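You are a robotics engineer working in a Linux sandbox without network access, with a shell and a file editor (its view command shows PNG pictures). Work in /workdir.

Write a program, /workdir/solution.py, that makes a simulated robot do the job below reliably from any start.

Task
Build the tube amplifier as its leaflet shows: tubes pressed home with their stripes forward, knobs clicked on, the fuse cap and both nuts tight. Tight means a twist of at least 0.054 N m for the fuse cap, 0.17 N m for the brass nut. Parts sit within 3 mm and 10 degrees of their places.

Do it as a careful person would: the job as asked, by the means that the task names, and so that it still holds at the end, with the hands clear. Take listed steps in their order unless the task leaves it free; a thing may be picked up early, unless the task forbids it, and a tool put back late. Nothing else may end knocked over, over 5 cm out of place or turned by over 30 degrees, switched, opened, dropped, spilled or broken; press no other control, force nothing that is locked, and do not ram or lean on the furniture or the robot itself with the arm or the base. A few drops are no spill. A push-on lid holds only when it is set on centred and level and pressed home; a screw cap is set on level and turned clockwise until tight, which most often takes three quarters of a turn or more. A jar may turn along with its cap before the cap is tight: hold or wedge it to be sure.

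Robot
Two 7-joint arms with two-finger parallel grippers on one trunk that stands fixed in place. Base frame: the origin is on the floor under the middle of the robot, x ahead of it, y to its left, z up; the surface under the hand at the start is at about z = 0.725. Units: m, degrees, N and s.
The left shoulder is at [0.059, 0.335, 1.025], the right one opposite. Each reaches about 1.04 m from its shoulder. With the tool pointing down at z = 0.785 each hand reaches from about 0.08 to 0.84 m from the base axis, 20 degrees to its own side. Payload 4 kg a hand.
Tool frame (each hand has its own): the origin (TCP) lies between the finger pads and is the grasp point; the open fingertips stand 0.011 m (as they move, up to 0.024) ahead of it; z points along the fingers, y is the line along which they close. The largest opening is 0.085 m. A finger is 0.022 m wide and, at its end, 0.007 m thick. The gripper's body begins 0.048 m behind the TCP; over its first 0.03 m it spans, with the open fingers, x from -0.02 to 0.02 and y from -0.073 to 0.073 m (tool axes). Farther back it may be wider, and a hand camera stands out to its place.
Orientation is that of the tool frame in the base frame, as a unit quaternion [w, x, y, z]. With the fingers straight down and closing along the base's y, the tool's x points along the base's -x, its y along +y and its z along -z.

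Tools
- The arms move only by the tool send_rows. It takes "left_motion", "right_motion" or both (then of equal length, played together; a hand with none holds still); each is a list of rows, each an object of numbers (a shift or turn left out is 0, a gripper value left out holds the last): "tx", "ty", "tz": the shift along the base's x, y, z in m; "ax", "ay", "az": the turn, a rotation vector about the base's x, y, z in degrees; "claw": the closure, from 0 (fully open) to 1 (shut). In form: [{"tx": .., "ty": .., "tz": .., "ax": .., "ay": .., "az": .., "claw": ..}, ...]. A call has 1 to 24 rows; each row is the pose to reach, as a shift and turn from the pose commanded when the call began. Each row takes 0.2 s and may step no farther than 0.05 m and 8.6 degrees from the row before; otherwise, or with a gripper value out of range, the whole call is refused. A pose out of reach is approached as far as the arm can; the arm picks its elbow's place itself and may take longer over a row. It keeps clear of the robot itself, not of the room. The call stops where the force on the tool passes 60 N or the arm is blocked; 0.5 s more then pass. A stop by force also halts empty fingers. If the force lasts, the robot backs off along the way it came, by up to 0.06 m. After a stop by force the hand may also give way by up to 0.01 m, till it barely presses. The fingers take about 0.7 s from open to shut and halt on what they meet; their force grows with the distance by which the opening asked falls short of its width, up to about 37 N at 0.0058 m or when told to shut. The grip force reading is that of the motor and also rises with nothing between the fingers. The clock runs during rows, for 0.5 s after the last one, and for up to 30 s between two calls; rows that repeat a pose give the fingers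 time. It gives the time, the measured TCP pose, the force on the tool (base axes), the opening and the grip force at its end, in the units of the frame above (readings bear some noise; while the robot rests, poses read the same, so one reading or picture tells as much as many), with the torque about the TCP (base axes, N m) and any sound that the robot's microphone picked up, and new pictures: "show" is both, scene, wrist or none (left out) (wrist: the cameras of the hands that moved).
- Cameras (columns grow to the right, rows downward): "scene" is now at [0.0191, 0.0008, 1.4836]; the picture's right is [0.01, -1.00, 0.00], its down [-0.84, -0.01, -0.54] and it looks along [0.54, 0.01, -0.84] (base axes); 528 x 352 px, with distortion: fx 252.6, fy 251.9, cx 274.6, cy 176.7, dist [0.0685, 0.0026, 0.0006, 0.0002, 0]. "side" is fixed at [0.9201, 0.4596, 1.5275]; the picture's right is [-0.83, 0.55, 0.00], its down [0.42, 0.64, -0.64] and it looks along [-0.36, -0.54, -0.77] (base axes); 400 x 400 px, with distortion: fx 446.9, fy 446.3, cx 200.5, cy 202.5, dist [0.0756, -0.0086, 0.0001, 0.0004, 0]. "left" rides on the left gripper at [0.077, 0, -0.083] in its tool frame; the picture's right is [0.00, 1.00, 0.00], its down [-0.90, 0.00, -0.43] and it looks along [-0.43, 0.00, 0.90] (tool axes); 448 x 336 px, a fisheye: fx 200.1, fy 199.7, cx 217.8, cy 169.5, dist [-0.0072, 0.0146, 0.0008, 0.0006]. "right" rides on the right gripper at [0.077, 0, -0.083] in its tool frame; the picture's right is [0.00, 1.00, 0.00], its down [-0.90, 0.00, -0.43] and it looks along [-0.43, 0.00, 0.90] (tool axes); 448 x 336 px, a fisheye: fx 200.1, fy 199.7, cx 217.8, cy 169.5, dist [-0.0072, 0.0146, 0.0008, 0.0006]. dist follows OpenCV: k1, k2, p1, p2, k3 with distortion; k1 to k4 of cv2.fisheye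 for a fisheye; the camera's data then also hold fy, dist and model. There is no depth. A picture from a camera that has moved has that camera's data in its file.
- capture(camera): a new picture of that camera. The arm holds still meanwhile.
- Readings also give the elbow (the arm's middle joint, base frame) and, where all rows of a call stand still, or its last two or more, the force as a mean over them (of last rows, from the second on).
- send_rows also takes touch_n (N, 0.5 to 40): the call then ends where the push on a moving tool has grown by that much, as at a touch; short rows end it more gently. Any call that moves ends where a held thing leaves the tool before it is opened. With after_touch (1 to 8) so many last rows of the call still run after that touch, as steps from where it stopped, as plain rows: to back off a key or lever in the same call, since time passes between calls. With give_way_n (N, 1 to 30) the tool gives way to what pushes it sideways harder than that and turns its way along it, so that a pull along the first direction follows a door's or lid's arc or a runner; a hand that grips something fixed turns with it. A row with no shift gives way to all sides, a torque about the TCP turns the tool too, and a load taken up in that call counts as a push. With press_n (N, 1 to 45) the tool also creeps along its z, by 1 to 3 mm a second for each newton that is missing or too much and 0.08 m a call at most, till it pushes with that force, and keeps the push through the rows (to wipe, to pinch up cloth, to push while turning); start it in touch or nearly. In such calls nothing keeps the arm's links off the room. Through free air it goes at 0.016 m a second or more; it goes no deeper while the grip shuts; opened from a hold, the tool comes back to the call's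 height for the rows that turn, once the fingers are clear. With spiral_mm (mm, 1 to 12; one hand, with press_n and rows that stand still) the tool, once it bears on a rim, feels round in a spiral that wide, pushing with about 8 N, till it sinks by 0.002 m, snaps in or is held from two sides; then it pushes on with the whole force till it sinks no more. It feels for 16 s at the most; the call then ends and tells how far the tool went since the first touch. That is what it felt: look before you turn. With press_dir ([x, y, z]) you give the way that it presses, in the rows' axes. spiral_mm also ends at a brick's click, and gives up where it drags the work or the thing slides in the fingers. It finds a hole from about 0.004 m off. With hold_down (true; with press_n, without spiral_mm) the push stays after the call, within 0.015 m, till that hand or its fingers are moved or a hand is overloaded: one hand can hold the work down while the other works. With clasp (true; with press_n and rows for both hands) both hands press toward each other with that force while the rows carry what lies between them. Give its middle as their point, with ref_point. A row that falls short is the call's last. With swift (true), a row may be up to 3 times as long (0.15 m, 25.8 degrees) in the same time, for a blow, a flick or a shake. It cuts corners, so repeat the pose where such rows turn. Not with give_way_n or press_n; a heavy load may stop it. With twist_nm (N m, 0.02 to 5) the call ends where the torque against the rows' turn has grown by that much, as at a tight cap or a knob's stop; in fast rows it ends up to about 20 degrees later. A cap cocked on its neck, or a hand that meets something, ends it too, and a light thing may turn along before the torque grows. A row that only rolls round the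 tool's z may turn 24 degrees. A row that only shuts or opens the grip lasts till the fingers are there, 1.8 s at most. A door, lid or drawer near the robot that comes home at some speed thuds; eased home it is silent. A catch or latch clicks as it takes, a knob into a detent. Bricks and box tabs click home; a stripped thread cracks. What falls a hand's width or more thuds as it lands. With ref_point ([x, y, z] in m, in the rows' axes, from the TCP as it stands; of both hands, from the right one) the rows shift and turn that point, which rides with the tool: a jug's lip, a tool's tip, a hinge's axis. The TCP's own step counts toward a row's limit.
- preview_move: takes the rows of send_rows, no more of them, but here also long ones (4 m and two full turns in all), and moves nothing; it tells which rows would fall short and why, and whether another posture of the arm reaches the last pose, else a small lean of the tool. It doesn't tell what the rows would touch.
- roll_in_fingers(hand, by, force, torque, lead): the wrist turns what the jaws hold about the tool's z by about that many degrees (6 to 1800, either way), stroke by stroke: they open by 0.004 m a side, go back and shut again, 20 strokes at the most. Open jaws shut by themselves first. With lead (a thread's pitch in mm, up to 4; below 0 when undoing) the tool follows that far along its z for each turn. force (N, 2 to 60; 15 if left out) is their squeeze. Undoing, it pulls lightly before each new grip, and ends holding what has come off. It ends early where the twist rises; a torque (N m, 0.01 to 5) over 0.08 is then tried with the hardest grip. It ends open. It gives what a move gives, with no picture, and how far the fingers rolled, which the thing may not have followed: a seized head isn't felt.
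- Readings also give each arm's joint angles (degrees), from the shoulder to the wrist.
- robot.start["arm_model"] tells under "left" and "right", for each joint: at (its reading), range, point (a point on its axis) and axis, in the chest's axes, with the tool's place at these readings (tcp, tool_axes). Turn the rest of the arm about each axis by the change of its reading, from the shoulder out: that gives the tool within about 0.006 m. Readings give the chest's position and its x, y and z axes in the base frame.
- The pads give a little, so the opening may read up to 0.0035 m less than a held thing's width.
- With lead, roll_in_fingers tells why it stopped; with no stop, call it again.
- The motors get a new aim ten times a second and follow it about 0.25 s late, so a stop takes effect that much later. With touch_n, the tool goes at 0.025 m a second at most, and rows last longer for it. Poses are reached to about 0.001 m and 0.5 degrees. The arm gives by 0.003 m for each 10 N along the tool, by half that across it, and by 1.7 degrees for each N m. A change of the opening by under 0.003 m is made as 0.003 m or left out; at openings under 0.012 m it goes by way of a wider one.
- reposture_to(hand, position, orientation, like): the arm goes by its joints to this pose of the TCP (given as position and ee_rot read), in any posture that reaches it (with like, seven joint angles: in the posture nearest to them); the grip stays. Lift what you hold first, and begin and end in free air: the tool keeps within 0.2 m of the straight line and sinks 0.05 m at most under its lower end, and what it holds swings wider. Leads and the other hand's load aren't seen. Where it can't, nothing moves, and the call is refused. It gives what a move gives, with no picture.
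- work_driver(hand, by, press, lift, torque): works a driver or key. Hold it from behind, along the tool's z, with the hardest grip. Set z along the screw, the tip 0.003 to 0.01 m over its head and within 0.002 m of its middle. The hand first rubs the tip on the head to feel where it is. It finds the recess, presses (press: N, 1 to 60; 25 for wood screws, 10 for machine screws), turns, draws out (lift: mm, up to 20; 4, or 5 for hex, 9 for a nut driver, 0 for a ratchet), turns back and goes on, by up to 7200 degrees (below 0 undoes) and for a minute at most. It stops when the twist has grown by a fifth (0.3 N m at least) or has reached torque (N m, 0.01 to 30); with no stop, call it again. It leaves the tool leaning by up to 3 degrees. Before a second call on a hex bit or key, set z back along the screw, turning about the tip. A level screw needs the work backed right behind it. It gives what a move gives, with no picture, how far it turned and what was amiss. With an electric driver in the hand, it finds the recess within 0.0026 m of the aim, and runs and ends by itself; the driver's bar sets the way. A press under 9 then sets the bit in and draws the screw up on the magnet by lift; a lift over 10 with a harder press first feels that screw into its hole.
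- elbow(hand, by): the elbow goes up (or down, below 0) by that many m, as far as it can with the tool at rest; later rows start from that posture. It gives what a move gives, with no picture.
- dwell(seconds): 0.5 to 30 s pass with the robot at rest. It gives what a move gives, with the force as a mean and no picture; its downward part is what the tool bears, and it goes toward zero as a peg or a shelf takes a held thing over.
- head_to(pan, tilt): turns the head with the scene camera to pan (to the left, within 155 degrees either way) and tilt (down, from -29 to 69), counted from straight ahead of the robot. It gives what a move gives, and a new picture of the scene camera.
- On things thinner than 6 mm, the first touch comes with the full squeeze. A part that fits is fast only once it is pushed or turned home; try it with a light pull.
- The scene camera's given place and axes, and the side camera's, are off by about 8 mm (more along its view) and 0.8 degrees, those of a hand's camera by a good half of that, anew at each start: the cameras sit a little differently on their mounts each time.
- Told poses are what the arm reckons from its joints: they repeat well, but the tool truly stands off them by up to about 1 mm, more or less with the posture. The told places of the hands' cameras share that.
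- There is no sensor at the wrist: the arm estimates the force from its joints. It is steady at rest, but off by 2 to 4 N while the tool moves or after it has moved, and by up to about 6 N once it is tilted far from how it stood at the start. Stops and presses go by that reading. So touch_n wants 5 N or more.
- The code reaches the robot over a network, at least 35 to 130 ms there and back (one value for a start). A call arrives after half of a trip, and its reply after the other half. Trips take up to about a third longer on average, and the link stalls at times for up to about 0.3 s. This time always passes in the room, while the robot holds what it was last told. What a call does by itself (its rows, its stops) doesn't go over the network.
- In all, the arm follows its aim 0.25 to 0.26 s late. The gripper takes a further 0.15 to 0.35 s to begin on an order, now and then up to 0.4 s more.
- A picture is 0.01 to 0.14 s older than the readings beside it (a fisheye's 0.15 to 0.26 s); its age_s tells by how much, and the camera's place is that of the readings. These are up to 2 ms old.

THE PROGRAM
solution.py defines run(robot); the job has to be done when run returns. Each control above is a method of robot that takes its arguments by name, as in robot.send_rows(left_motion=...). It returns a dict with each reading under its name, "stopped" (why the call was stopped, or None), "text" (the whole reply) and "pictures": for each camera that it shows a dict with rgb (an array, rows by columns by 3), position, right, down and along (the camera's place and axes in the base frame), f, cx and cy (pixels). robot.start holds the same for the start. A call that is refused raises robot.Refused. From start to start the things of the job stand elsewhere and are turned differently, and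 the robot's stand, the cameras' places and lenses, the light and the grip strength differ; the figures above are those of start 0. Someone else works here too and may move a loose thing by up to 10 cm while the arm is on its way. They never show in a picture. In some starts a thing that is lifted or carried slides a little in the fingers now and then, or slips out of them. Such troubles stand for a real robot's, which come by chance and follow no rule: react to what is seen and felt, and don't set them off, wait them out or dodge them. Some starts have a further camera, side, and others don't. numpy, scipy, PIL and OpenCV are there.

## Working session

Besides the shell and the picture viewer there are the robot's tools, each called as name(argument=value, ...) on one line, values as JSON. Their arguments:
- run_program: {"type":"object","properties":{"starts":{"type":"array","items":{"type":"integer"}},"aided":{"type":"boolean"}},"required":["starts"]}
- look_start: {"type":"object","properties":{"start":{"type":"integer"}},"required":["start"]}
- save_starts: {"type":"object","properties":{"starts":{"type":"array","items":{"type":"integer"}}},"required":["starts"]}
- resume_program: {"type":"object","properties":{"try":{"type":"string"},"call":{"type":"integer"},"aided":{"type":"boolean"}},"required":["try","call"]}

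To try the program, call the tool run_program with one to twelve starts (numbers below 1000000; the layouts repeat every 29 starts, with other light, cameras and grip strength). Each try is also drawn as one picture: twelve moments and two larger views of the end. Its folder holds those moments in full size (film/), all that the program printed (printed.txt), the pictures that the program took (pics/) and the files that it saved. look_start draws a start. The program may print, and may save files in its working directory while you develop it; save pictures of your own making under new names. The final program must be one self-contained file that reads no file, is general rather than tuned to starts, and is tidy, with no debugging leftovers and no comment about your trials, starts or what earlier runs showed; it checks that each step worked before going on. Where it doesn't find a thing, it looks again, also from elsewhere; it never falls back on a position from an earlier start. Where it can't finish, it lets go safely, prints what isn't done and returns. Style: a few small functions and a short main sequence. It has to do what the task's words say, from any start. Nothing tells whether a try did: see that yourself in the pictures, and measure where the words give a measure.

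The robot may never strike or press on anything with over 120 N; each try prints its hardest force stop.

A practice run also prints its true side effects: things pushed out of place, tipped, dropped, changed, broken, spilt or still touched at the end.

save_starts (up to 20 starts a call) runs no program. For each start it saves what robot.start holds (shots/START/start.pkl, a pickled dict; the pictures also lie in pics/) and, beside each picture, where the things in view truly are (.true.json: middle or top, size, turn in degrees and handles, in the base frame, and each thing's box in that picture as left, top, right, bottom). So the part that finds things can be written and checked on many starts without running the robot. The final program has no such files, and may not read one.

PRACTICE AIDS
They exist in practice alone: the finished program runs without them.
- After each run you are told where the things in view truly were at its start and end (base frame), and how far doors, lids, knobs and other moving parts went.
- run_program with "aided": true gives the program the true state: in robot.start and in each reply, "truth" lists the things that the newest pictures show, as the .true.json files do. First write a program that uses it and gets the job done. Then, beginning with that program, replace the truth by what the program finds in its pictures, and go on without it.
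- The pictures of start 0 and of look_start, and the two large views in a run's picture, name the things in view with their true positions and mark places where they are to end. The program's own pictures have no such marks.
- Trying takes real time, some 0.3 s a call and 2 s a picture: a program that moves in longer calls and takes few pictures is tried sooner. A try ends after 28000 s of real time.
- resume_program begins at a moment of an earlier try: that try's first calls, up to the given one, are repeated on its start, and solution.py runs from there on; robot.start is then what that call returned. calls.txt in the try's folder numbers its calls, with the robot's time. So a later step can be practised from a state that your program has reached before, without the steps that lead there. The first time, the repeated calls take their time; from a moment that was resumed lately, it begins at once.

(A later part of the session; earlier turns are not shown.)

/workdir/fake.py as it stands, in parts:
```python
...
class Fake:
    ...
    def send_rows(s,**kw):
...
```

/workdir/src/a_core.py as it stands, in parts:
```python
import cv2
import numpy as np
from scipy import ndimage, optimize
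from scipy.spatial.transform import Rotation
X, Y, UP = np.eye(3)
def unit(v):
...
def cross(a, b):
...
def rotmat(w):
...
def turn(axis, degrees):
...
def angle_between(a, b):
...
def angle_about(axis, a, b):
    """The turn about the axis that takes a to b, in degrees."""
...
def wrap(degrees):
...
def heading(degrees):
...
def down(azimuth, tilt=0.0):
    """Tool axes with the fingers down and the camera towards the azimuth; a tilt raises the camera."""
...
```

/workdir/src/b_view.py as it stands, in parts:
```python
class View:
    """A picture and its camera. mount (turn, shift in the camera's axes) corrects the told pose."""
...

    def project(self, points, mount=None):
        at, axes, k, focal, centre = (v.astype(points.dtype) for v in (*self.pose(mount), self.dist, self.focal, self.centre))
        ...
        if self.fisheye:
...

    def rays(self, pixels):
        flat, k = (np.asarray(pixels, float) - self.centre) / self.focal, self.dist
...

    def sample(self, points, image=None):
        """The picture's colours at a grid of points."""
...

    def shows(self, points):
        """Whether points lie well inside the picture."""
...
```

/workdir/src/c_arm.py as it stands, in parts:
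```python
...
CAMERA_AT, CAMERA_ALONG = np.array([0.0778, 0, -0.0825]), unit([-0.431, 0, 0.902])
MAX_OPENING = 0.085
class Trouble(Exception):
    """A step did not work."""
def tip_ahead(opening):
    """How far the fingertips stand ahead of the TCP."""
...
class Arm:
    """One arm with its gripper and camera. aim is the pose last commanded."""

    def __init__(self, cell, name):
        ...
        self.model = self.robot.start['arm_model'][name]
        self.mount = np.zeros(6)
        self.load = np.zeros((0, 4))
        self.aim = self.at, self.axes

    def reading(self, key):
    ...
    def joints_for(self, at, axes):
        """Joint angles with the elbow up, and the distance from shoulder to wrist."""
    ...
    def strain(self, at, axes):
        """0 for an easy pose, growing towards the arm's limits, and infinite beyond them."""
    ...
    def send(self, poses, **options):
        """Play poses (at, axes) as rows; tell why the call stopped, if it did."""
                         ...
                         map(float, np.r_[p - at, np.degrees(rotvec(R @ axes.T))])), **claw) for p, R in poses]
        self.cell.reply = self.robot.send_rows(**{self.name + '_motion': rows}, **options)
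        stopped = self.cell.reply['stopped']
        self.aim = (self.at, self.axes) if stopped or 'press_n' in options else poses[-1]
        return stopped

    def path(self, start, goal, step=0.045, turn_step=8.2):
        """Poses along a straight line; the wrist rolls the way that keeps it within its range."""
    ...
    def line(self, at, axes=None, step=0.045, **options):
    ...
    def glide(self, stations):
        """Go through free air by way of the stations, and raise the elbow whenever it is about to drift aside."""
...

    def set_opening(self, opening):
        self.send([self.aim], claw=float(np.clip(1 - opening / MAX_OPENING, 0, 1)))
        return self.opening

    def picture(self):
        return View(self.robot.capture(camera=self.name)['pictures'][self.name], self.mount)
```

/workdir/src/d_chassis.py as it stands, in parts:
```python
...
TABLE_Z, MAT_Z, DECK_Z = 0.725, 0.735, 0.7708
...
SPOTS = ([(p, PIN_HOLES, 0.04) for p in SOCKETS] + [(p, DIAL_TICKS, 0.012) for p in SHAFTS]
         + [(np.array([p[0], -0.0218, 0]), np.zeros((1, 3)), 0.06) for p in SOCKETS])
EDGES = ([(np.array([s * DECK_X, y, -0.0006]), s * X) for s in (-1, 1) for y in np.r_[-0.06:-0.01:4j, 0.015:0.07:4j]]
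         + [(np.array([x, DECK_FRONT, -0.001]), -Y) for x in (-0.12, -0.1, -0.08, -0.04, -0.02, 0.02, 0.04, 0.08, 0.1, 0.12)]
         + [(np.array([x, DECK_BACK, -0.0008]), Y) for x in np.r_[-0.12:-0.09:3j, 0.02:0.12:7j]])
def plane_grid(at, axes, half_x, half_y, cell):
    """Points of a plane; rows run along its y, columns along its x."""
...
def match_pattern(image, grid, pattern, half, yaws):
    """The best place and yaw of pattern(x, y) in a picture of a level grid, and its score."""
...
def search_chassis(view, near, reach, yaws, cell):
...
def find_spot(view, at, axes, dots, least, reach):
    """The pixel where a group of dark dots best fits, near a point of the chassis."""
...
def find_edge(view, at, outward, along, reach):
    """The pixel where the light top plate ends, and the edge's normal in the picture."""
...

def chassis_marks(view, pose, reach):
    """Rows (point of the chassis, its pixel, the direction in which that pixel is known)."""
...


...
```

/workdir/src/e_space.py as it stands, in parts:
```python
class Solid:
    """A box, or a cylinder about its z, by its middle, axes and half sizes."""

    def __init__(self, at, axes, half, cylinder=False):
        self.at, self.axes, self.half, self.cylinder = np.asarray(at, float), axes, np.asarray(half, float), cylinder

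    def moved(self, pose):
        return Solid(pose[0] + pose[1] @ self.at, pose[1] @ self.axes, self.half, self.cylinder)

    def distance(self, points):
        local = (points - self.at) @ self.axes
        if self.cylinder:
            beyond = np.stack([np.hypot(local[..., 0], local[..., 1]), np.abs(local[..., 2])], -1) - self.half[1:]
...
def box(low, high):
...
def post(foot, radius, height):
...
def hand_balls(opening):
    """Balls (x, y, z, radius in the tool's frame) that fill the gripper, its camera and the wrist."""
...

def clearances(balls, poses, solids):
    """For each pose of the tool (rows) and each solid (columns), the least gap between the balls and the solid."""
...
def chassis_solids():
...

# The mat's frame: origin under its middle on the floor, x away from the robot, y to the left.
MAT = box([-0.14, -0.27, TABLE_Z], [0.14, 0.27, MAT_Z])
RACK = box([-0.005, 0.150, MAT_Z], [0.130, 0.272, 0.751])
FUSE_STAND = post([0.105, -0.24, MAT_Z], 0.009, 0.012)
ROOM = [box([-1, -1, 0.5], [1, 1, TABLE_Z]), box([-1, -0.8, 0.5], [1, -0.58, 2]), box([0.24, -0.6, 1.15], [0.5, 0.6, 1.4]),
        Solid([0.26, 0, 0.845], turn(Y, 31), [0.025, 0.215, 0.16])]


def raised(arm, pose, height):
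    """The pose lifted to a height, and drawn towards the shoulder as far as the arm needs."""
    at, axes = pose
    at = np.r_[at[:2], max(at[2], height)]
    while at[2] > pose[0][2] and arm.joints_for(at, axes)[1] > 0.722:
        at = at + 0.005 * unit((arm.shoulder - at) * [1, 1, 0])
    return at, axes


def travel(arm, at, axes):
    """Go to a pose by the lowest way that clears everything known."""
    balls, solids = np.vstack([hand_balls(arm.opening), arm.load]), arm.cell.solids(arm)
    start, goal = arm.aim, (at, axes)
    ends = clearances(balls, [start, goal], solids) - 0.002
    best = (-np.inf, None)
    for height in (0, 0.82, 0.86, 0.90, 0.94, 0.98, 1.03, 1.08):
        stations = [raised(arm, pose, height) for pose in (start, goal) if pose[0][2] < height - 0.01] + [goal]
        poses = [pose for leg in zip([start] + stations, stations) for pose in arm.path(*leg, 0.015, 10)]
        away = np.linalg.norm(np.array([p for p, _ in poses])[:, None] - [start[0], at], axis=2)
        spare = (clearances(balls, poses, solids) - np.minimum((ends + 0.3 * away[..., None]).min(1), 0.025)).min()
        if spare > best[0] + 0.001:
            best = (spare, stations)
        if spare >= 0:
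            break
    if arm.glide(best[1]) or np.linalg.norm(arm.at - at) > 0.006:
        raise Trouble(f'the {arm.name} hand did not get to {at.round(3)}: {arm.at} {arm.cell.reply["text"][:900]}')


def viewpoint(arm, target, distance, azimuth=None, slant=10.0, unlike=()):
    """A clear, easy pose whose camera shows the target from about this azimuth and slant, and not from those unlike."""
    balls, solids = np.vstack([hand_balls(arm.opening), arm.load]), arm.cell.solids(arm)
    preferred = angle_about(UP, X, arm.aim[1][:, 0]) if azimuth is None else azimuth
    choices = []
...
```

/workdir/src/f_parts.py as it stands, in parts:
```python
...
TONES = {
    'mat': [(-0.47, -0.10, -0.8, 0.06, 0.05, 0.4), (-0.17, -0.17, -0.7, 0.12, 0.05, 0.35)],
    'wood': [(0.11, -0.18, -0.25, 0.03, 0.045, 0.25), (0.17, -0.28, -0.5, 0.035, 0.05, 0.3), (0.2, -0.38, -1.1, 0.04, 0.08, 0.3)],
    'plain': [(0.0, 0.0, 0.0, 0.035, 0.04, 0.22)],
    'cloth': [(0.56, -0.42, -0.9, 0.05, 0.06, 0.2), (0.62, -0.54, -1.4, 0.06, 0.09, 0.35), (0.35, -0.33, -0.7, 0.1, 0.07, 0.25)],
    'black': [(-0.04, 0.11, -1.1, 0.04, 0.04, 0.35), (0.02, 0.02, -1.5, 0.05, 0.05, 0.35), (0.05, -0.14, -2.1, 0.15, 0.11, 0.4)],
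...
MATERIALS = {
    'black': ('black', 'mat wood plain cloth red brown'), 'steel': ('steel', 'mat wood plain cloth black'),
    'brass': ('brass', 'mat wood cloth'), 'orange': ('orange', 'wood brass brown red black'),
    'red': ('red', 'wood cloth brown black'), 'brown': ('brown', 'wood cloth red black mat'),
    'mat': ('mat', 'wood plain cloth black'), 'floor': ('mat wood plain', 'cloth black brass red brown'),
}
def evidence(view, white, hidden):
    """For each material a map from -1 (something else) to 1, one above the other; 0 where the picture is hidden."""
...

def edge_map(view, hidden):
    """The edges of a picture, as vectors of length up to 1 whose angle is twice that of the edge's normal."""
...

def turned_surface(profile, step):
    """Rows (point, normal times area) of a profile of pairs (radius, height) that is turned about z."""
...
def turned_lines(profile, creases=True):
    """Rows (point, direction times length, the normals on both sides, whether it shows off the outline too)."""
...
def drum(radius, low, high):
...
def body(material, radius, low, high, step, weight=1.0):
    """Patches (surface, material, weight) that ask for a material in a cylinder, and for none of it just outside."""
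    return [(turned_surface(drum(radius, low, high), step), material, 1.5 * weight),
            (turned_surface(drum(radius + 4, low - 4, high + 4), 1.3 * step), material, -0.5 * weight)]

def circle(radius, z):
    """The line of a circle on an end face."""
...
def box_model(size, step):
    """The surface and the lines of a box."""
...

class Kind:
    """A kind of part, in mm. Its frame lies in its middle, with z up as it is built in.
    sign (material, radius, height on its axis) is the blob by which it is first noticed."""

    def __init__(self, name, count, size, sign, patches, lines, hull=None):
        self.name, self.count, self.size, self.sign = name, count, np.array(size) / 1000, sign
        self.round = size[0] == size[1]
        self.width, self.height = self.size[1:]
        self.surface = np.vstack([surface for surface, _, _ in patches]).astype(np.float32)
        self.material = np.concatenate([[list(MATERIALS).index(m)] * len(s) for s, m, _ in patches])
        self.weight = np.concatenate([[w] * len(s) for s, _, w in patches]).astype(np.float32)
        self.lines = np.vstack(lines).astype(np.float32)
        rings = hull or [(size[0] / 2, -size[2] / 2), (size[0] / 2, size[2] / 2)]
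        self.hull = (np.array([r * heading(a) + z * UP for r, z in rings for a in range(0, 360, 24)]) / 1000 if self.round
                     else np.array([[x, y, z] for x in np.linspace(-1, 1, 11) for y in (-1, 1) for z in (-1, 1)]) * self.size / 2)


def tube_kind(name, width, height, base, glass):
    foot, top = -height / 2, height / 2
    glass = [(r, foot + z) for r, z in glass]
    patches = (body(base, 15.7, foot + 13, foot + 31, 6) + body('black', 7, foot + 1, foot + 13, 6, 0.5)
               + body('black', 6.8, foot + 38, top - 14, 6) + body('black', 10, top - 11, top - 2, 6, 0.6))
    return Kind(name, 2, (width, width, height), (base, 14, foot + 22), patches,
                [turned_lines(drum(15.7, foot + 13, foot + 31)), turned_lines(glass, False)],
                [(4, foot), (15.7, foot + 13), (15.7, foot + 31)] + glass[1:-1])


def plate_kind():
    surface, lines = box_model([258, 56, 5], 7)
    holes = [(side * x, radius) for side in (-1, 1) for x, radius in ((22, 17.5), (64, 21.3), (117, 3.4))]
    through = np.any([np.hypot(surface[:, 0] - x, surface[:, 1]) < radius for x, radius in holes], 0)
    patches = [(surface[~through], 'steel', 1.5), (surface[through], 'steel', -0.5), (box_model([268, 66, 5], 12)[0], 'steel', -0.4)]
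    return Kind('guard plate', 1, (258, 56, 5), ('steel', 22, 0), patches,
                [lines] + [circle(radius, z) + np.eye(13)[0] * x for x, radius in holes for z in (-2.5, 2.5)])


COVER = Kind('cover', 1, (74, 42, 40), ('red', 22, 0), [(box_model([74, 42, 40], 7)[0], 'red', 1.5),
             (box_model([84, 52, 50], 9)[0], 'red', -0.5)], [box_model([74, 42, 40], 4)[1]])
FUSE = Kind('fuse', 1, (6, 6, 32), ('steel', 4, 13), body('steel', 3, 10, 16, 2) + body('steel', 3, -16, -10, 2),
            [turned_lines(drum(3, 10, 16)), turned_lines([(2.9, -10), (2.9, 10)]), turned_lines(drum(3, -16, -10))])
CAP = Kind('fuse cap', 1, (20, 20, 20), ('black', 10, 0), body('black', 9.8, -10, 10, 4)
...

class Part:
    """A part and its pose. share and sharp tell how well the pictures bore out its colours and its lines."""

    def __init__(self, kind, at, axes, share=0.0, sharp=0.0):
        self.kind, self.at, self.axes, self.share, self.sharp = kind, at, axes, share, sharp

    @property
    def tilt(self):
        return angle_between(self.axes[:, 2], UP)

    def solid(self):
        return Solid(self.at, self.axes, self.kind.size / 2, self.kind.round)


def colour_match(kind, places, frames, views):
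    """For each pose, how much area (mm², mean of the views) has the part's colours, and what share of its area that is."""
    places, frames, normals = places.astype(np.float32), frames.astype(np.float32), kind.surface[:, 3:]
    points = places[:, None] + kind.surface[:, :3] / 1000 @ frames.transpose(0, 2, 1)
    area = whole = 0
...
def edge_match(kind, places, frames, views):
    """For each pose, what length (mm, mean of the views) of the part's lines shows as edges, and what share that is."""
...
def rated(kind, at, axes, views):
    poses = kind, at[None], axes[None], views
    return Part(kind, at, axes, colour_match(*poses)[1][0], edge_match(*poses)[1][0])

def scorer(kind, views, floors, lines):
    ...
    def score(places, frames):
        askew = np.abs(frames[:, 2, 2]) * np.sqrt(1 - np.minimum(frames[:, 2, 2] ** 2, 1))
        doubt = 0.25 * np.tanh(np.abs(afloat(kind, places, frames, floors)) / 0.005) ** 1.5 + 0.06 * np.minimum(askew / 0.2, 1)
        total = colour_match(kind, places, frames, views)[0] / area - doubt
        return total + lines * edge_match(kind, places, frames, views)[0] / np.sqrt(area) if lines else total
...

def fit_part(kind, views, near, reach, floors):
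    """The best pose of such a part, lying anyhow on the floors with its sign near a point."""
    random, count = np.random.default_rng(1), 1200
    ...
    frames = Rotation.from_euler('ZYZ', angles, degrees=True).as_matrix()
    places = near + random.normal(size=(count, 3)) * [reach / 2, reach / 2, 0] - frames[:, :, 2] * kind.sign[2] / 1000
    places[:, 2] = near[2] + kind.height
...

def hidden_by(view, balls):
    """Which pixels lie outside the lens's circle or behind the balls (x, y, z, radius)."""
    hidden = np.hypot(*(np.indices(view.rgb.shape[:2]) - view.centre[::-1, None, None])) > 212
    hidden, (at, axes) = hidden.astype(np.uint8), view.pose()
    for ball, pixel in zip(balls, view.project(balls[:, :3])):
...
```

View /workdir/v/a.png

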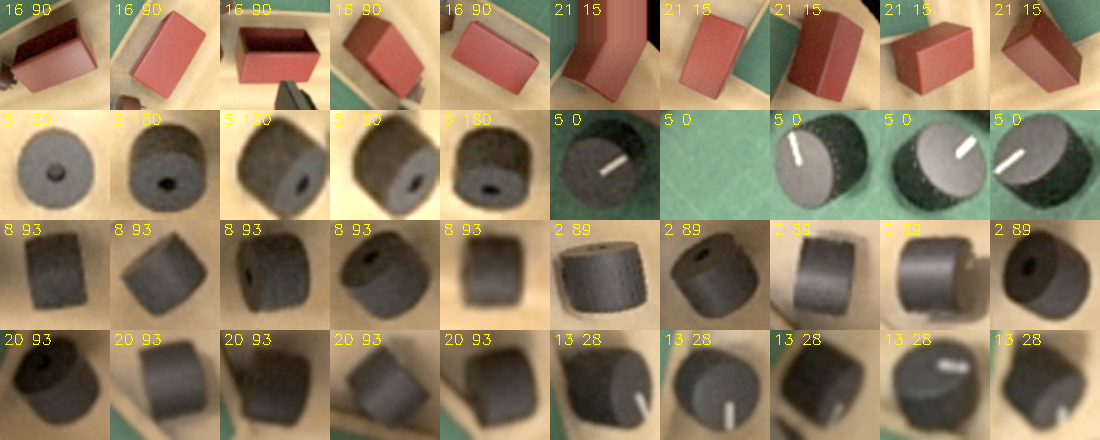

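```bash
cd /workdir
python - <<'E'
s=open('src/f_parts.py').read()
s=s.replace('''    return [(turned_surface(drum(radius, low, high), step), material, 1.5 * weight),
            (turned_surface(drum(radius + 4, low - 4, high + 4), 1.3 * step), material, -0.5 * weight)]''',
'''    smaller = radius * (radius + high - low) / (radius + 4) / (radius + high - low + 12)
    return [(turned_surface(drum(radius, low, high), step), material, 1.7 * weight),
            (turned_surface(drum(radius + 4, low - 4, high + 4), 1.3 * step), material, -1.45 * smaller * weight)]''')
a=s.index('class Kind:'); b=s.index('class Part:')
s=s[:a]+'''class Kind:
    """A kind of part, given in mm. Its frame lies in its middle, with z up as it is built in.
    signs (material, radius, height on its axis) are the blobs by which it is first noticed."""

    def __init__(self, name, size, signs, patches, lines, hull=None):
        self.name, self.size, self.signs, self.round = name, np.array(size) / 1000, signs, size[0] == size[1]
        self.width, self.height = self.size[1:]
        self.surface = np.vstack([surface for surface, _, _ in patches]).astype(np.float32)
        self.material = np.concatenate([[list(MATERIALS).index(m)] * len(s) for s, m, _ in patches])
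        self.weight = np.concatenate([[w] * len(s) for s, _, w in patches]).astype(np.float32)
        self.lines = np.vstack(lines).astype(np.float32)
        rings = hull or [(size[0] / 2, -size[2] / 2), (size[0] / 2, size[2] / 2)]
        self.hull = (np.array([r * heading(a) + z * UP for r, z in rings for a in range(0, 360, 24)]) / 1000 if self.round
                     else np.array([[x, y, z] for x in np.linspace(-1, 1, 11) for y in (-1, 1) for z in (-1, 1)]) * self.size / 2)


def cover_kind():
    surface, lines = box_model([74, 42, 40], 7)
    mouth = surface[:, 5] < 0
    patches = [(surface[~mouth], 'red', 1.5), (surface[mouth], 'red', -1), (box_model([84, 52, 50], 9)[0], 'red', -0.5)]
    return Kind('cover', (74, 42, 40), [('red', 22, 0)], patches, [lines])


def tube_kind(name, width, height, base, glass):
    foot, top = -height / 2, height / 2
    glass = [(r, foot + z) for r, z in glass]
    patches = (body(base, 15.5, foot + 12.4, foot + 31.4, 6) + body('black', 7.5, foot + 37, top - 15, 5)
               + [(turned_surface(drum(7, foot + 2, foot + 12), 6), 'black', 0.4)])
    lines = [turned_lines(drum(15.5, foot + 12.4, foot + 31.4)), turned_lines(glass, False),
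             turned_lines([(7, foot + 41), (7, top - 18)]), turned_lines([(0, foot), (3.5, foot + 1), (3.5, foot + 4)], False)]
    return Kind(name, (width, width, height), [(base, 14, foot + 22)], patches, lines,
                [(4, foot), (15.5, foot + 12.4), (15.5, foot + 31.4)] + glass[1:-1])


def plate_kind():
    surface, lines = box_model([258, 56, 5], 7)
    holes = [(side * x, radius) for side in (-1, 1) for x, radius in ((22, 17.5), (64, 21.3), (117, 3.4))]
    through = np.any([np.hypot(surface[:, 0] - x, surface[:, 1]) < radius for x, radius in holes], 0)
    patches = [(surface[~through], 'steel', 1.5), (surface[through], 'steel', -0.5), (box_model([268, 66, 5], 12)[0], 'steel', -0.4)]
    return Kind('guard plate', (258, 56, 5), [('steel', 22, 0)], patches,
                [lines] + [circle(radius, z) + np.eye(13)[0] * x for x, radius in holes for z in (-2.5, 2.5)])


COVER = cover_kind()
FUSE = Kind('fuse', (6, 6, 32), [('steel', 4, 13)], body('steel', 3, 10, 16, 2) + body('steel', 3, -16, -10, 2),
            [turned_lines(drum(3, 10, 16)), turned_lines([(2.9, -10), (2.9, 10)]), turned_lines(drum(3, -16, -10))])
CAP = Kind('fuse cap', (20, 20, 20), [('orange', 6, 10), ('black', 10, 0)], body('black', 9.8, -10, 10, 4)
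           + [(turned_surface([(6.5, 10), (0, 10)], 3), material, weight) for material, weight in (('black', -1.7), ('orange', 1.3))],
           [turned_lines(drum(9.8, -10, 10)), circle(6.2, 10)])
SMALL_TUBE = tube_kind('small tube', 32, 77, 'brown', [(14.3, 33), (14.3, 66), (11.5, 73), (5, 77), (0, 77.5)])
LARGE_TUBE = tube_kind('large tube', 38, 98, 'black', [(14, 33), (18.3, 50), (19, 64), (13.3, 83), (12, 92), (6, 98), (0, 98.5)])
SPACER = Kind('spacer', (15, 15, 34), [('steel', 7, 0)], body('steel', 7.5, -17, 17, 3.5),
              [turned_lines(drum(7.5, -17, 17)), circle(3, 17), circle(3, -17)])
PLATE = plate_kind()
NUT = Kind('nut', (22, 22, 12), [('brass', 10, 0)], body('brass', 11, -6, 6, 4),
           [turned_lines(drum(11, -6, 6)), circle(2.8, 6), circle(2.8, -6)])
KNOB = Kind('knob', (24, 24, 17), [('black', 11, 0)], body('black', 11.8, -8.5, 8.5, 4), [turned_lines(drum(11.8, -8.5, 8.5))])
TUBES = SMALL_TUBE, LARGE_TUBE


'''+s[b:]
a=s.index('class Part:'); b=s.index('def colour_match')
s=s[:a]+'''class Part:
    """A part and its pose. merit tells how well pictures bore it out: about 1 at best, and under 0.4 for a mistake."""

    def __init__(self, kind, at, axes, merit=0.0):
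        self.kind, self.at, self.axes, self.merit = kind, at, axes, merit

    @property
    def tilt(self):
        return angle_between(self.axes[:, 2], UP)

    def moved(self, pose):
        return Part(self.kind, pose[0] + pose[1] @ self.at, pose[1] @ self.axes, self.merit)

    def solid(self):
        return Solid(self.at, self.axes, self.kind.size / 2, self.kind.round, loose=True)


'''+s[b:]
s=s.replace("return Part(kind, at, axes, colour_match(*poses)[1][0], edge_match(*poses)[1][0])","return Part(kind, at, axes, colour_match(*poses)[1][0] + 1.3 * edge_match(*poses)[1][0])")
s=s.replace('def fit_part(kind, views, near, reach, floors):\n    """The best pose of such a part, lying anyhow on the floors with its sign near a point."""','def fit_part(kind, views, near, reach, floors, height=0):\n    """The best pose of such a part, lying anyhow on the floors with the point at this height on its axis near a place."""')
s=s.replace('kind.sign[2] / 1000','height / 1000')
s=s.replace("+ 0.06 * np.minimum(askew / 0.2, 1)","+ 0.06 * np.minimum(askew / 0.2, 1)\n        doubt += 0.01 * (1 - frames[:, 2, 2])")
a=s.index('def hidden_by')
hid=s[a:]; s=s[:a]
s+='''def pointer_shows(knob, end, views):
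    """Above 0 where this end (1 or -1) of a knob shows a white pointer, below 0 where it shows none."""
    spokes = np.array([[heading(a) * r for r in np.arange(0.004, 0.0095, 0.001)] for a in range(0, 360, 6)])
    face = knob.at + (spokes + UP * end * KNOB.height / 2) @ knob.axes.T
    total = 0
    for view in views:
        facing = unit(view.pose()[0] - knob.at) @ knob.axes[:, 2] * end
        light = np.median(np.log(view.sample(face)[..., 2] + 10), 1)
        streak = light - np.maximum(np.roll(light, 6), np.roll(light, -6))
        total += max(facing - 0.3, 0) * view.sample(face, view.clear).mean() * np.clip(streak.max() - 0.25, -0.2, 0.4)
    return total
'''
a=s.index('def edge_map'); s=s[:a]+hid+'\n\n'+s[a:]
a=s.index('def turned_surface'); s=s[:a]+'''def studied(view, white, balls):
    """The view, with its maps of materials, of edges and of what the balls leave clear."""
    hidden = hidden_by(view, balls)
    view.evidence, view.edges, view.clear = evidence(view, white, hidden), edge_map(view, hidden), np.float32(~hidden)
    return view


'''+s[a:]
s=s.replace("hidden = np.hypot(*(np.indices(view.rgb.shape[:2]) - view.centre[::-1, None, None])) > 212\n    hidden, (at, axes) = hidden.astype(np.uint8), view.pose()","outside = np.hypot(*(np.indices(view.rgb.shape[:2]) - view.centre[::-1, None, None])) > 212\n    hidden, (at, axes) = np.uint8(outside & view.fisheye), view.pose()")
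open('src/f_parts.py','w').write(s)

s=open('src/d_chassis.py').read()
a=s.index('def chassis_marks')
s=s[:a]+'''def chassis_marks(view, pose, reach, in_sight):
    """Rows (point of the chassis, its pixel, the direction in which that pixel is known), and how many could be had."""
    at, axes = pose
    spots, edges = ([mark for mark in marks if in_sight(view, at + axes @ mark[0])] for marks in (SPOTS, EDGES))
    rows = []
    for point, dots, least in spots:
        pixel = find_spot(view, at + axes @ point, axes, dots, least, reach)
        if pixel is not None:
            rows += [np.r_[point, pixel, direction] for direction in np.eye(2) * (1.5 if len(dots) > 1 else 1)]
    for point, outward in edges:
        found = find_edge(view, at + axes @ point, axes @ outward, axes @ cross(UP, outward), reach)
        rows += [np.r_[point, found[0], 0.6 * found[1]]] if found else []
    return np.reshape(rows, (-1, 7)), 2 * len(spots) + len(edges)


def fit_chassis(views, marks, pose, spread, mounts=()):
    """The pose that fits the marks best, and how many of them agree. spread tells how far it may turn and shift.
    The cameras' mounts that are given are fitted in place, and each view may be a little off on its own."""
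    scale = np.r_[spread, np.tile([0.01] * 3 + [0.004] * 3, len(mounts)), np.tile([0.0012] * 3 + [0.0004] * 3, len(views))]
    x = np.r_[np.zeros(6), np.ravel(mounts), np.zeros(6 * len(views))]

    def misses(view, rows, change):
        points = pose[0] + change[3:6] + rows[:, :3] @ (rotmat(change[:3]) @ pose[1]).T
        return np.sum((view.project(points, view.mount + change[6:]) - rows[:, 3:5]) * rows[:, 5:], 1)

    for tolerance in (5, 3, 2, 1, 0.5, 0.4, 0.4):
        normal, agreeing = np.diag((0.3 / scale) ** 2), 0
        slope = normal @ x
        for number, (view, rows) in enumerate(zip(views, marks), 1 + len(mounts)):
            blocks = [0, number] + [i + 1 for i, mount in enumerate(mounts) if mount is view.mount]
            index = (6 * np.array(blocks)[:, None] + np.arange(6)).ravel()
            miss = misses(view, rows, x[index[:12]])
            J = np.array([misses(view, rows, x[index[:12]] + step) - miss for step in 1e-6 * np.eye(12)]) / 1e-6
            J = np.r_[J, J[6:]][:len(index)]
            weighted = J / (1 + (miss / tolerance) ** 2)
            normal[np.ix_(index, index)] += weighted @ J.T
            slope[index] += weighted @ miss
            agreeing += np.sum(np.abs(miss) < 1)
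        x -= np.linalg.solve(normal, slope)
        for mount, fitted in zip(mounts, x[6:].reshape(-1, 6)):
            mount[:] = fitted
    return (pose[0] + x[3:6], rotmat(x[:3]) @ pose[1]), agreeing


def deck_colour(views, pose):
    points = pose[0] + np.array([[[x, y, 0] for x in (-0.1, -0.09, 0.09, 0.1) for y in (-0.05, -0.03, 0.03)]]) @ pose[1].T
    return np.median(np.concatenate([view.sample(points)[view.shows(points)] for view in views]), 0)
'''
open('src/d_chassis.py','w').write(s)

s=open('src/c_arm.py').read()
s=s.replace('''        self.mount = np.zeros(6)
        self.load = np.zeros((0, 4))
        self.aim = self.at, self.axes
''','''        self.mount, self.white, self.hold = np.zeros(6), None, None
        self.aim = self.at, self.axes

    @property
    def other(self):
        return self.cell.arms[self.side > 0]
''')
s=s.replace('''"""One arm with its gripper and camera. aim is the pose last commanded."""''','''"""One arm with its gripper and camera. aim is the pose last commanded, hold the part in its fingers."""''')
s=s.replace('''        self.cell.reply = self.robot.send_rows(**{self.name + '_motion': rows}, **options)
        stopped = self.cell.reply['stopped']
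        self.aim = (self.at, self.axes) if stopped or 'press_n' in options else poses[-1]
        return stopped
''','''        reply = self.cell.reply = self.robot.send_rows(**{self.name + '_motion': rows}, **options)
        self.cell.snaps += 'snap' in (reply.get('heard') or '')
        self.aim = (self.at, self.axes) if reply['stopped'] or 'press_n' in options else poses[-1]
        if self.hold and self.opening < 0.6 * self.hold.width:
            raise Trouble(f'the {self.hold.kind.name} slipped out of the fingers')
        return reply['stopped']
''')
a=s.index('    def set_opening')
s=s[:a]+'''    def set_opening(self, opening):
        self.send([self.aim], claw=float(np.clip(1 - opening / MAX_OPENING, 0, 1)))
        return self.opening

    def ease(self):
        """Take back the push that a press has left."""
        for _ in range(3):
            push = self.reading('contact_force')[2]
            if push > 4:
                self.line(self.aim[0] + UP * 0.0007 * push)
                self.aim = self.at, self.aim[1]

    def capture(self):
        return View(self.robot.capture(camera=self.name)['pictures'][self.name], self.mount)
'''
open('src/c_arm.py','w').write(s)

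s=open('src/e_space.py').read()
s=s.replace('''    """A box, or a cylinder about its z, by its middle, axes and half sizes."""

    def __init__(self, at, axes, half, cylinder=False):
        self.at, self.axes, self.half, self.cylinder = np.asarray(at, float), axes, np.asarray(half, float), cylinder

    def moved(self, pose):
        return Solid(pose[0] + pose[1] @ self.at, pose[1] @ self.axes, self.half, self.cylinder)
''','''    """A box, or a cylinder about its z, by its middle, axes and half sizes. A loose one may be nudged at need."""

    def __init__(self, at, axes, half, cylinder=False, loose=False):
        self.at, self.axes, self.half = np.asarray(at, float), axes, np.asarray(half, float)
        self.cylinder, self.loose = cylinder, loose

    def moved(self, pose):
        return Solid(pose[0] + pose[1] @ self.at, pose[1] @ self.axes, self.half, self.cylinder, self.loose)
''')
a=s.index('def clearances')
s=s[:a]+'''def placed(balls, at, axes):
    return np.c_[at + balls[:, :3] @ axes.T, balls[:, 3]]


def hand_solids(arm):
    return [solid.moved((arm.at, arm.axes)) for solid in (
        box([-0.012, -arm.opening / 2 - 0.008, -0.02], [0.012, arm.opening / 2 + 0.008, 0.024]),
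        box([-0.021, -0.073, -0.1], [0.021, 0.073, -0.015]), box([-0.064, -0.025, -0.11], [0, 0.025, -0.06]),
        box([0, -0.05, -0.14], [0.102, 0.05, -0.079]), post([0, 0, -0.06], 0.05, -0.33))]


def carried_balls(arm):
    """Balls that fill the hand and what it holds."""
    balls = hand_balls(arm.opening)
    if arm.hold:
        size = arm.hold.kind.size
        radius, long = np.median(size) / 2, size.argmax()
        along = np.linspace(-1, 1, 9) * (size[long] / 2 - radius / 2)
        balls = np.r_[balls, np.c_[arm.hold.at + along[:, None] * arm.hold.axes[:, long], np.full(9, radius)]]
    return balls


'''+s[a:]
a=s.index('# The mat')
s=s[:a]+'''# The mat's frame: origin under its middle on the floor, x away from the robot, y to the left.
GROUND = [box([-1, -1, 0.5], [1, 1, TABLE_Z]), box([-0.14, -0.27, TABLE_Z], [0.14, 0.27, MAT_Z])]
PLATE_RESTS = [box([0.06, y - 0.004, MAT_Z], [0.13, y + 0.004, 0.747]) for y in (-0.09, 0.09)]
RACK = box([-0.005, 0.150, MAT_Z], [0.130, 0.272, 0.751])
FUSE_STAND = post([0.105, -0.24, MAT_Z], 0.009, 0.012)
ROOM = [box([-1, -0.8, 0.5], [1, -0.58, 2]), box([0.24, -0.6, 1.15], [0.5, 0.6, 1.4]),
        Solid([0.26, 0, 0.845], turn(Y, 31), [0.025, 0.215, 0.16])]
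CLUTTER = [box([-0.17, side * 0.45 - 0.17, 0.5], [0.45, side * 0.45 + 0.17, 0.785]) for side in (-1, 1)]


def raised(arm, pose, height):
    """The pose lifted to a height, and drawn towards the shoulder as far as the arm needs."""
    at, axes = pose
    at = np.r_[at[:2], max(at[2], height)]
    while at[2] > pose[0][2] and arm.joints_for(at, axes)[1] > 0.722:
        at = at + 0.005 * unit((arm.shoulder - at) * [1, 1, 0])
    return at, axes


def travel(arm, at, axes, alone=True):
    """Go to a pose by the lowest way that clears everything known; alone, the other arm first gets out of the way."""
    if alone:
        park(arm.other)
    balls, solids = carried_balls(arm), arm.cell.in_the_way() + hand_solids(arm.other)
    start, goal = arm.aim, (at, axes)
    ends = clearances(balls, [start, goal], solids) - 0.002
    best = (-np.inf, None)
    for height in (0, 0.80, 0.83, 0.86, 0.89, 0.92, 0.95, 0.99, 1.03, 1.08):
        stations = [raised(arm, pose, height) for pose in (start, goal) if pose[0][2] < height - 0.01] + [goal]
        poses = [pose for leg in zip([start] + stations, stations) for pose in arm.path(*leg, 0.012, 8)]
        away = np.linalg.norm(np.array([p for p, _ in poses])[:, None] - [start[0], at], axis=2)
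        spare = (clearances(balls, poses, solids) - np.minimum((ends + 0.2 * away[..., None]).min(1), 0.02)).min()
        if spare > best[0] + 0.001:
            best = (spare, stations)
        if spare >= 0:
            break
    if arm.glide(best[1]) or np.linalg.norm(arm.at - at) > 0.006:
        raise Trouble(f'the {arm.name} hand did not get to {at.round(3)}')


def park(arm):
    place = np.array([0.34, 0.33 * arm.side, 0.99])
    if np.linalg.norm(arm.at - place) > 0.01:
        travel(arm, place, down(-60 * arm.side), alone=False)


def viewpoint(arm, target, distance, azimuth=None, slant=10.0, unlike=()):
    """A clear, easy pose whose camera shows the target from about this azimuth and slant, and not as the views unlike."""
    balls, solids, now = carried_balls(arm), arm.cell.in_the_way(), angle_about(UP, X, arm.aim[1][:, 0])
    wish = -UP if azimuth is None else -turn(cross(UP, heading(azimuth)), slant) @ UP
    choices = []
    for turned, lean, farther in product(range(0, 360, 15), (-28, -15, 0, 12, 25, 38, 50), (0, 0.03, 0.07, 0.13)):
        axes = down(turned, 25.5 - lean)
        along = axes @ CAMERA_ALONG
        cost = ((angle_between(along, wish) - slant * (azimuth is None)) / 12) ** 2 + (wrap(turned - now) / 150) ** 2
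        cost += farther / 0.02 + sum(max(0, 32 - angle_between(along, target - view.told_at)) / 4 for view in unlike)
        choices.append((cost, target - axes @ CAMERA_AT - along * (distance + farther), axes))
    best = (np.inf, None)
    for cost, at, axes in sorted(choices, key=lambda choice: choice[0]):
        if cost < best[0]:
            cost += 2 * arm.strain(at, axes)
            if cost < best[0] and clearances(balls, [(at, axes)], solids).min() > 0.015:
                best = (cost, (at, axes))
    return best[1]
'''
open('src/e_space.py','w').write(s)
s=open('src/a_core.py').read()
s=s.replace('import cv2\n','from copy import copy\nfrom functools import cache\nfrom itertools import product\n\nimport cv2\n').replace('from scipy import ndimage, optimize','from scipy import ndimage')
s=s.rstrip('\n')+'''


def inverse(at, axes):
    return -axes.T @ at, axes.T


def apart(a, b):
    """The level distance of two points."""
    return np.hypot(a[0] - b[0], a[1] - b[1])
'''
open('src/a_core.py','w').write(s)
s=open('src/b_view.py').read()
s=s.replace('''    def project(self''','''    def moved(self, pose):
        view = copy(self)
        view.told_at, view.told_axes = pose[0] + pose[1] @ self.told_at, pose[1] @ self.told_axes
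        return view

    def project(self''')
a=s.index('    def rays'); b=s.index('    def sample'); open('rays.txt','w').write(s[a:b]); s=s[:a]+s[b:]
open('src/b_view.py','w').write(s)
E
cat > src/g_cell.py <<'E'


class Cell:
    """The robot, and what is known of the work in front of it."""

    def __init__(self, robot, seats):
        self.robot, self.reply, self.snaps, self.random = robot, robot.start, 0, np.random.default_rng(0)
        self.arms = Arm(self, 'left'), Arm(self, 'right')
        self.mat = self.chassis = None
        self.seats, self.fitted, self.parts, self.views = list(seats), [], [], []

    @property
    def wall(self):
        return self.mat[0][1] - 0.58 if self.mat else -0.5

    def ground(self):
        return [solid.moved(self.mat) for solid in GROUND]

    def amplifier(self):
        return [solid.moved(self.chassis) for solid in chassis_solids() + self.fitted]

    def floors(self):
        """What a loose part may rest on."""
        return self.ground() + [solid.moved(self.mat) for solid in PLATE_RESTS] + self.amplifier()[:1]

    def obstacles(self, but=None):
        fixtures = [solid.moved(self.mat) for solid in ROOM + PLATE_RESTS + [RACK, FUSE_STAND]]
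        return fixtures + self.amplifier() + [part.solid() for part in self.parts if part is not but]

    def in_the_way(self):
        if not self.chassis:
            return GROUND[:1]
        return self.ground() + self.obstacles() + [solid.moved(self.mat) for solid in CLUTTER]

    def in_sight(self, view, point):
        """Whether a point lies in the picture with nothing known in front of it."""
        way = point + np.arange(0.008, 0.11, 0.005)[:, None] * unit(view.pose()[0] - point)
        balls = np.vstack([placed(carried_balls(arm), arm.at, arm.axes) for arm in self.arms if arm.hold] or [np.zeros((0, 4))])
        return (view.shows(point) and all(solid.distance(way).min() > 0.002 for solid in self.amplifier()[1:])
                and np.all(np.linalg.norm(way[:, None] - balls[:, :3], axis=2) > balls[:, 3]))

    def wanted(self, kind):
        return sum(seat.kind is kind for seat in self.seats)


def picture(arm):
    hands = np.vstack([placed(hand_balls(each.opening), each.at, each.axes) for each in arm.cell.arms])
    return studied(arm.capture(), arm.white, hands)


def go_look(arm, target, distance, **wishes):
    """Bring the camera to where it shows the target, if there is such a place."""
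    pose = viewpoint(arm, target, distance, **wishes)
    if pose:
        travel(arm, *pose)
    return bool(pose)


def nearer_arm(cell, point):
    return cell.arms[int(point[1] < 0)]


def outward(arm, point):
    return angle_about(UP, X, (point - arm.shoulder) * [1, 1, 0])


def find_mat(views, near, reach, yaws, cell):
    def pattern(x, y):
        outside = np.maximum(np.abs(x) - 0.14, np.abs(y) - 0.27)
        return -np.tanh(outside / cell) * (np.abs(outside) < 6 * cell)

    grid = plane_grid(np.r_[near[:2], MAT_Z], np.eye(3), reach + 0.31, reach + 0.31, cell)
    _, at, yaw = match_pattern(mosaic(views, grid, 'mat'), grid, pattern, 0.31, yaws)
    return at * [1, 1, 0], turn(UP, yaw)


def overview(cell):
    """Find the chassis and the mat roughly, with the head's camera."""
    for arm in cell.arms:
        park(arm)
    cell.reply = cell.robot.head_to(pan=0, tilt=50)
    view, middle = View(cell.reply['pictures']['scene'], np.zeros(6)), np.array([0.58, 0, 0])
    chassis = search_chassis(view, middle, 0.24, range(0, 360, 4), 0.004)
    studied(view, deck_colour([view], chassis), np.zeros((0, 4)))
    cell.chassis, cell.mat = chassis, cell.mat or find_mat([view], middle, 0.22, range(-20, 21, 2), 0.005)


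def view_chassis(cell, arms):
    """Views of the chassis from several sides."""
    views = []
    for arm in arms:
        for turned, slant, aside in ((-115, 28, 0.04), (-60, 5, -0.05), (180, 22, 0), (60, 5, 0.05), (115, 28, -0.04)):
            azimuth = outward(arm, cell.chassis[0]) + turned * arm.side
            if go_look(arm, cell.chassis[0] + aside * heading(azimuth + 90), 0.21, azimuth=azimuth, slant=slant):
                views.append((arm.capture(), arm, placed(hand_balls(arm.opening), arm.at, arm.axes)))
    return views


def place_chassis(cell, views, mounts=()):
    """Fit the chassis to near views; tell whether they bear it out."""
    yaw = angle_about(UP, X, cell.chassis[1][:, 0])
    poses = [search_chassis(view, cell.chassis[0], 0.035, yaw + np.arange(-8, 9, 2), 0.002) for view in views]
    for reach in (0.005, 0.0025, 0.0025):
        marks, counts = zip(*[chassis_marks(view, pose, reach, cell.in_sight) for view, pose in zip(views, poses)])
        cell.chassis, agreeing = fit_chassis(views, marks, cell.chassis, [0.05, 0.05, 0.1, 0.03, 0.03, 0.01], mounts)
        poses = [cell.chassis] * len(views)
    return agreeing > 0.45 * sum(counts)


def touch_deck(arm):
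    """The height of the chassis's origin, felt with closed fingertips."""
    spot = arm.cell.chassis[1] @ [0.03, 0.045, 0]
    at = arm.cell.chassis[0] + spot + UP * tip_ahead(0)
    axes = min((down(azimuth) for azimuth in range(0, 360, 30)), key=lambda axes: arm.strain(at, axes))
    arm.set_opening(0)
    travel(arm, at + UP * 0.015, axes)
    if not arm.line(at - UP * 0.008, step=0.002, touch_n=6):
        raise Trouble('the chassis is not where it seemed to be')
    height = arm.at[2] - tip_ahead(0) - spot[2]
    arm.line(at + UP * 0.04)
    return height


def calibrate(cell):
    """Find the chassis exactly, and with it how the hands' cameras sit and see colours."""
    overview(cell)
    shots, mounts = view_chassis(cell, cell.arms), [arm.mount for arm in cell.arms]
    views = [view for view, _, _ in shots]
    if not place_chassis(cell, views, mounts):
        raise Trouble('the chassis was not found')
    marks = [chassis_marks(view, cell.chassis, 0.0025, cell.in_sight)[0] for view in views]
    felt = np.r_[cell.chassis[0][:2], touch_deck(cell.arms[1])], cell.chassis[1]
    cell.chassis, _ = fit_chassis(views, marks, felt, [0.02, 0.02, 0.02, 0.01, 0.01, 0.0003], mounts)
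    for arm in cell.arms:
        arm.white = deck_colour([view for view, taker, _ in shots if taker is arm], cell.chassis)
    cell.views = [studied(view, arm.white, balls) for view, arm, balls in shots]


def track_chassis(cell, view):
    """Follow small shifts of the chassis; tell whether it is still about where it was."""
    pose = cell.chassis
    for reach in (0.005, 0.0025):
        marks, count = chassis_marks(view, pose, reach, cell.in_sight)
        pose, agreeing = fit_chassis([view], [marks], pose, [0.001, 0.001, 0.015, 0.002, 0.002, 0.0002])
    if agreeing >= max(0.45 * count, 8):
        cell.chassis = pose
    return agreeing >= 0.3 * count


def spot_parts(cell, views, kinds, near, reach, most):
    """Note the parts of these kinds that the views show within reach (x, y) of a point, trying so many blobs of each."""
    found = [part for part in cell.parts if part.kind not in kinds or np.any(np.abs(part.at - near)[:2] > reach)]
    deck = cell.amplifier()[0]
    taken = cell.amplifier()[1:] + [solid.moved(cell.mat) for solid in ROOM]
    heights = [0.738, 0.758] + [DECK_Z + 0.01] * bool(cell.fitted and deck.distance(near) < max(reach))
    for kind in kinds:
        for sign in kind.signs:
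            tried = []
            for _, point in blobs(views, sign, near, reach, heights):
                sure = [part.solid() for part in found if part.merit > 0.7 and (part.kind is kind or part.kind.size.max() > 0.07)]
                on_deck = deck.distance(np.r_[point[:2], deck.at[2]]) < 0.004
                if (len(tried) < most and on_deck == (point[2] > DECK_Z) and all(apart(point, other) > 0.014 for other in tried)
                        and all(solid.distance(point) > 0.004 for solid in taken + sure)):
                    tried.append(point)
                    found.append(fit_part(kind, best_views(views, point, 3), point, 0.01, cell.floors(), sign[2]))
    cell.parts = []
    for part in sorted(found, key=lambda part: -part.merit - 0.35 * (part.kind.size.max() > 0.07)):
        if part.merit > 0.4 and all(solid.distance(part.at) > 0.003 for solid in taken + [p.solid() for p in cell.parts]):
            cell.parts.append(part)


def survey(cell, wander=0.0):
    """Look over the table; with wander, from other places than before."""
    views = []
    for arm in cell.arms[::-1]:
        arm.set_opening(MAX_OPENING)
        for x, y, turned in ((-0.24, 0.12, 100), (-0.1, 0.29, 110), (0.1, 0.3, 150), (0.15, 0.16, 200), (0, 0.22, 260)):
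            target = cell.mat[0] + [x, y * arm.side, MAT_Z] + wander * cell.random.uniform(-0.06, 0.06, 3) * [1, 1, 0]
            azimuth = outward(arm, target) + turned * arm.side + wander * cell.random.uniform(-90, 90)
            views += [picture(arm)] if go_look(arm, target, 0.26, azimuth=azimuth, slant=15) else []
    return views


def take_stock(cell):
    """Find the mat exactly, and the parts on and round it."""
    cell.views += survey(cell)
    cell.mat = find_mat(cell.views, cell.mat[0], 0.035, angle_about(UP, X, cell.mat[1][:, 0]) + np.arange(-3, 3.1, 0.5), 0.0015)
    cell.parts = [Part(FUSE, FUSE_STAND.at + UP * 0.01, np.eye(3), 0.8).moved(cell.mat),
                  Part(PLATE, np.array([0.095, 0, 0.7495]), turn(UP, 90), 0.8).moved(cell.mat)]
    spot_parts(cell, cell.views, [COVER, SMALL_TUBE, LARGE_TUBE, NUT, KNOB, CAP, SPACER], cell.mat[0], (0.33, 0.45), 6)


def alike(cell, kind):
    """The kinds still to be fitted that could be taken for this one."""
    return [other for other in (KNOB, CAP) if cell.wanted(other)] if kind in (KNOB, CAP) else [kind]


def refit(cell, guess, views):
    """The part that near views show best at the place of a guess."""
    sign = guess.kind.signs[0][2] * (guess.kind in TUBES)
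    near = guess.at + guess.axes[:, 2] * sign / 1000
    part = max((fit_part(kind, views, near, 0.012, cell.floors(), sign) for kind in alike(cell, guess.kind)), key=lambda p: p.merit)
    if part.kind is KNOB and pointer_shows(part, -1, views) > pointer_shows(part, 1, views):
        part.axes = part.axes @ turn(X, 180)
    return part


def examine(cell, guess):
    """Look closely at a guess from three sides, two of them those that tell which way up it lies."""
    arm, distance = nearer_arm(cell, guess.at), min(0.15 + 0.5 * guess.kind.size.max(), 0.22)
    arm.set_opening(MAX_OPENING)
    views = [picture(arm)] if go_look(arm, guess.at, distance, slant=8) else []
    telling = guess.axes[:, 2 if guess.kind.round else 1 + (45 < guess.tilt < 135)]
    azimuth = angle_about(UP, X, telling) + 90 * (guess.kind in TUBES) if abs(telling[2]) < 0.8 else outward(arm, guess.at) + 100
    for turned in sorted((0, 180), key=lambda turned: -heading(azimuth + turned) @ arm.axes[:, 0]):
        views += [picture(arm)] if go_look(arm, guess.at, distance, azimuth=azimuth + turned, slant=36, unlike=views) else []
    cell.parts.remove(guess)
    part = refit(cell, guess, views) if views else None
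    if part and part.merit > 0.5:
        cell.parts.append(part)
    elif views:
        spot_parts(cell, views, alike(cell, guess.kind), guess.at, (0.13, 0.13), 4)
    return part, views


def locate(cell, kind, near=None):
    """A loose part of this kind, closely seen, and the views of it. One by the place near is taken first."""
    for search in range(3):
        for _ in range(4):
            guesses = [part for part in cell.parts if part.kind is kind]
            if guesses:
                part, views = examine(cell, max(guesses, key=lambda p: p.merit + (near is not None and apart(p.at, near) < 0.1)))
                if part in cell.parts and part.kind is kind:
                    return part, views
        if search < 2:
            spot_parts(cell, survey(cell, 1.0), alike(cell, kind), cell.mat[0], (0.4, 0.52), 12)
    raise Trouble(f'no {kind.name} was found')
E
```

```text
(no output)
```

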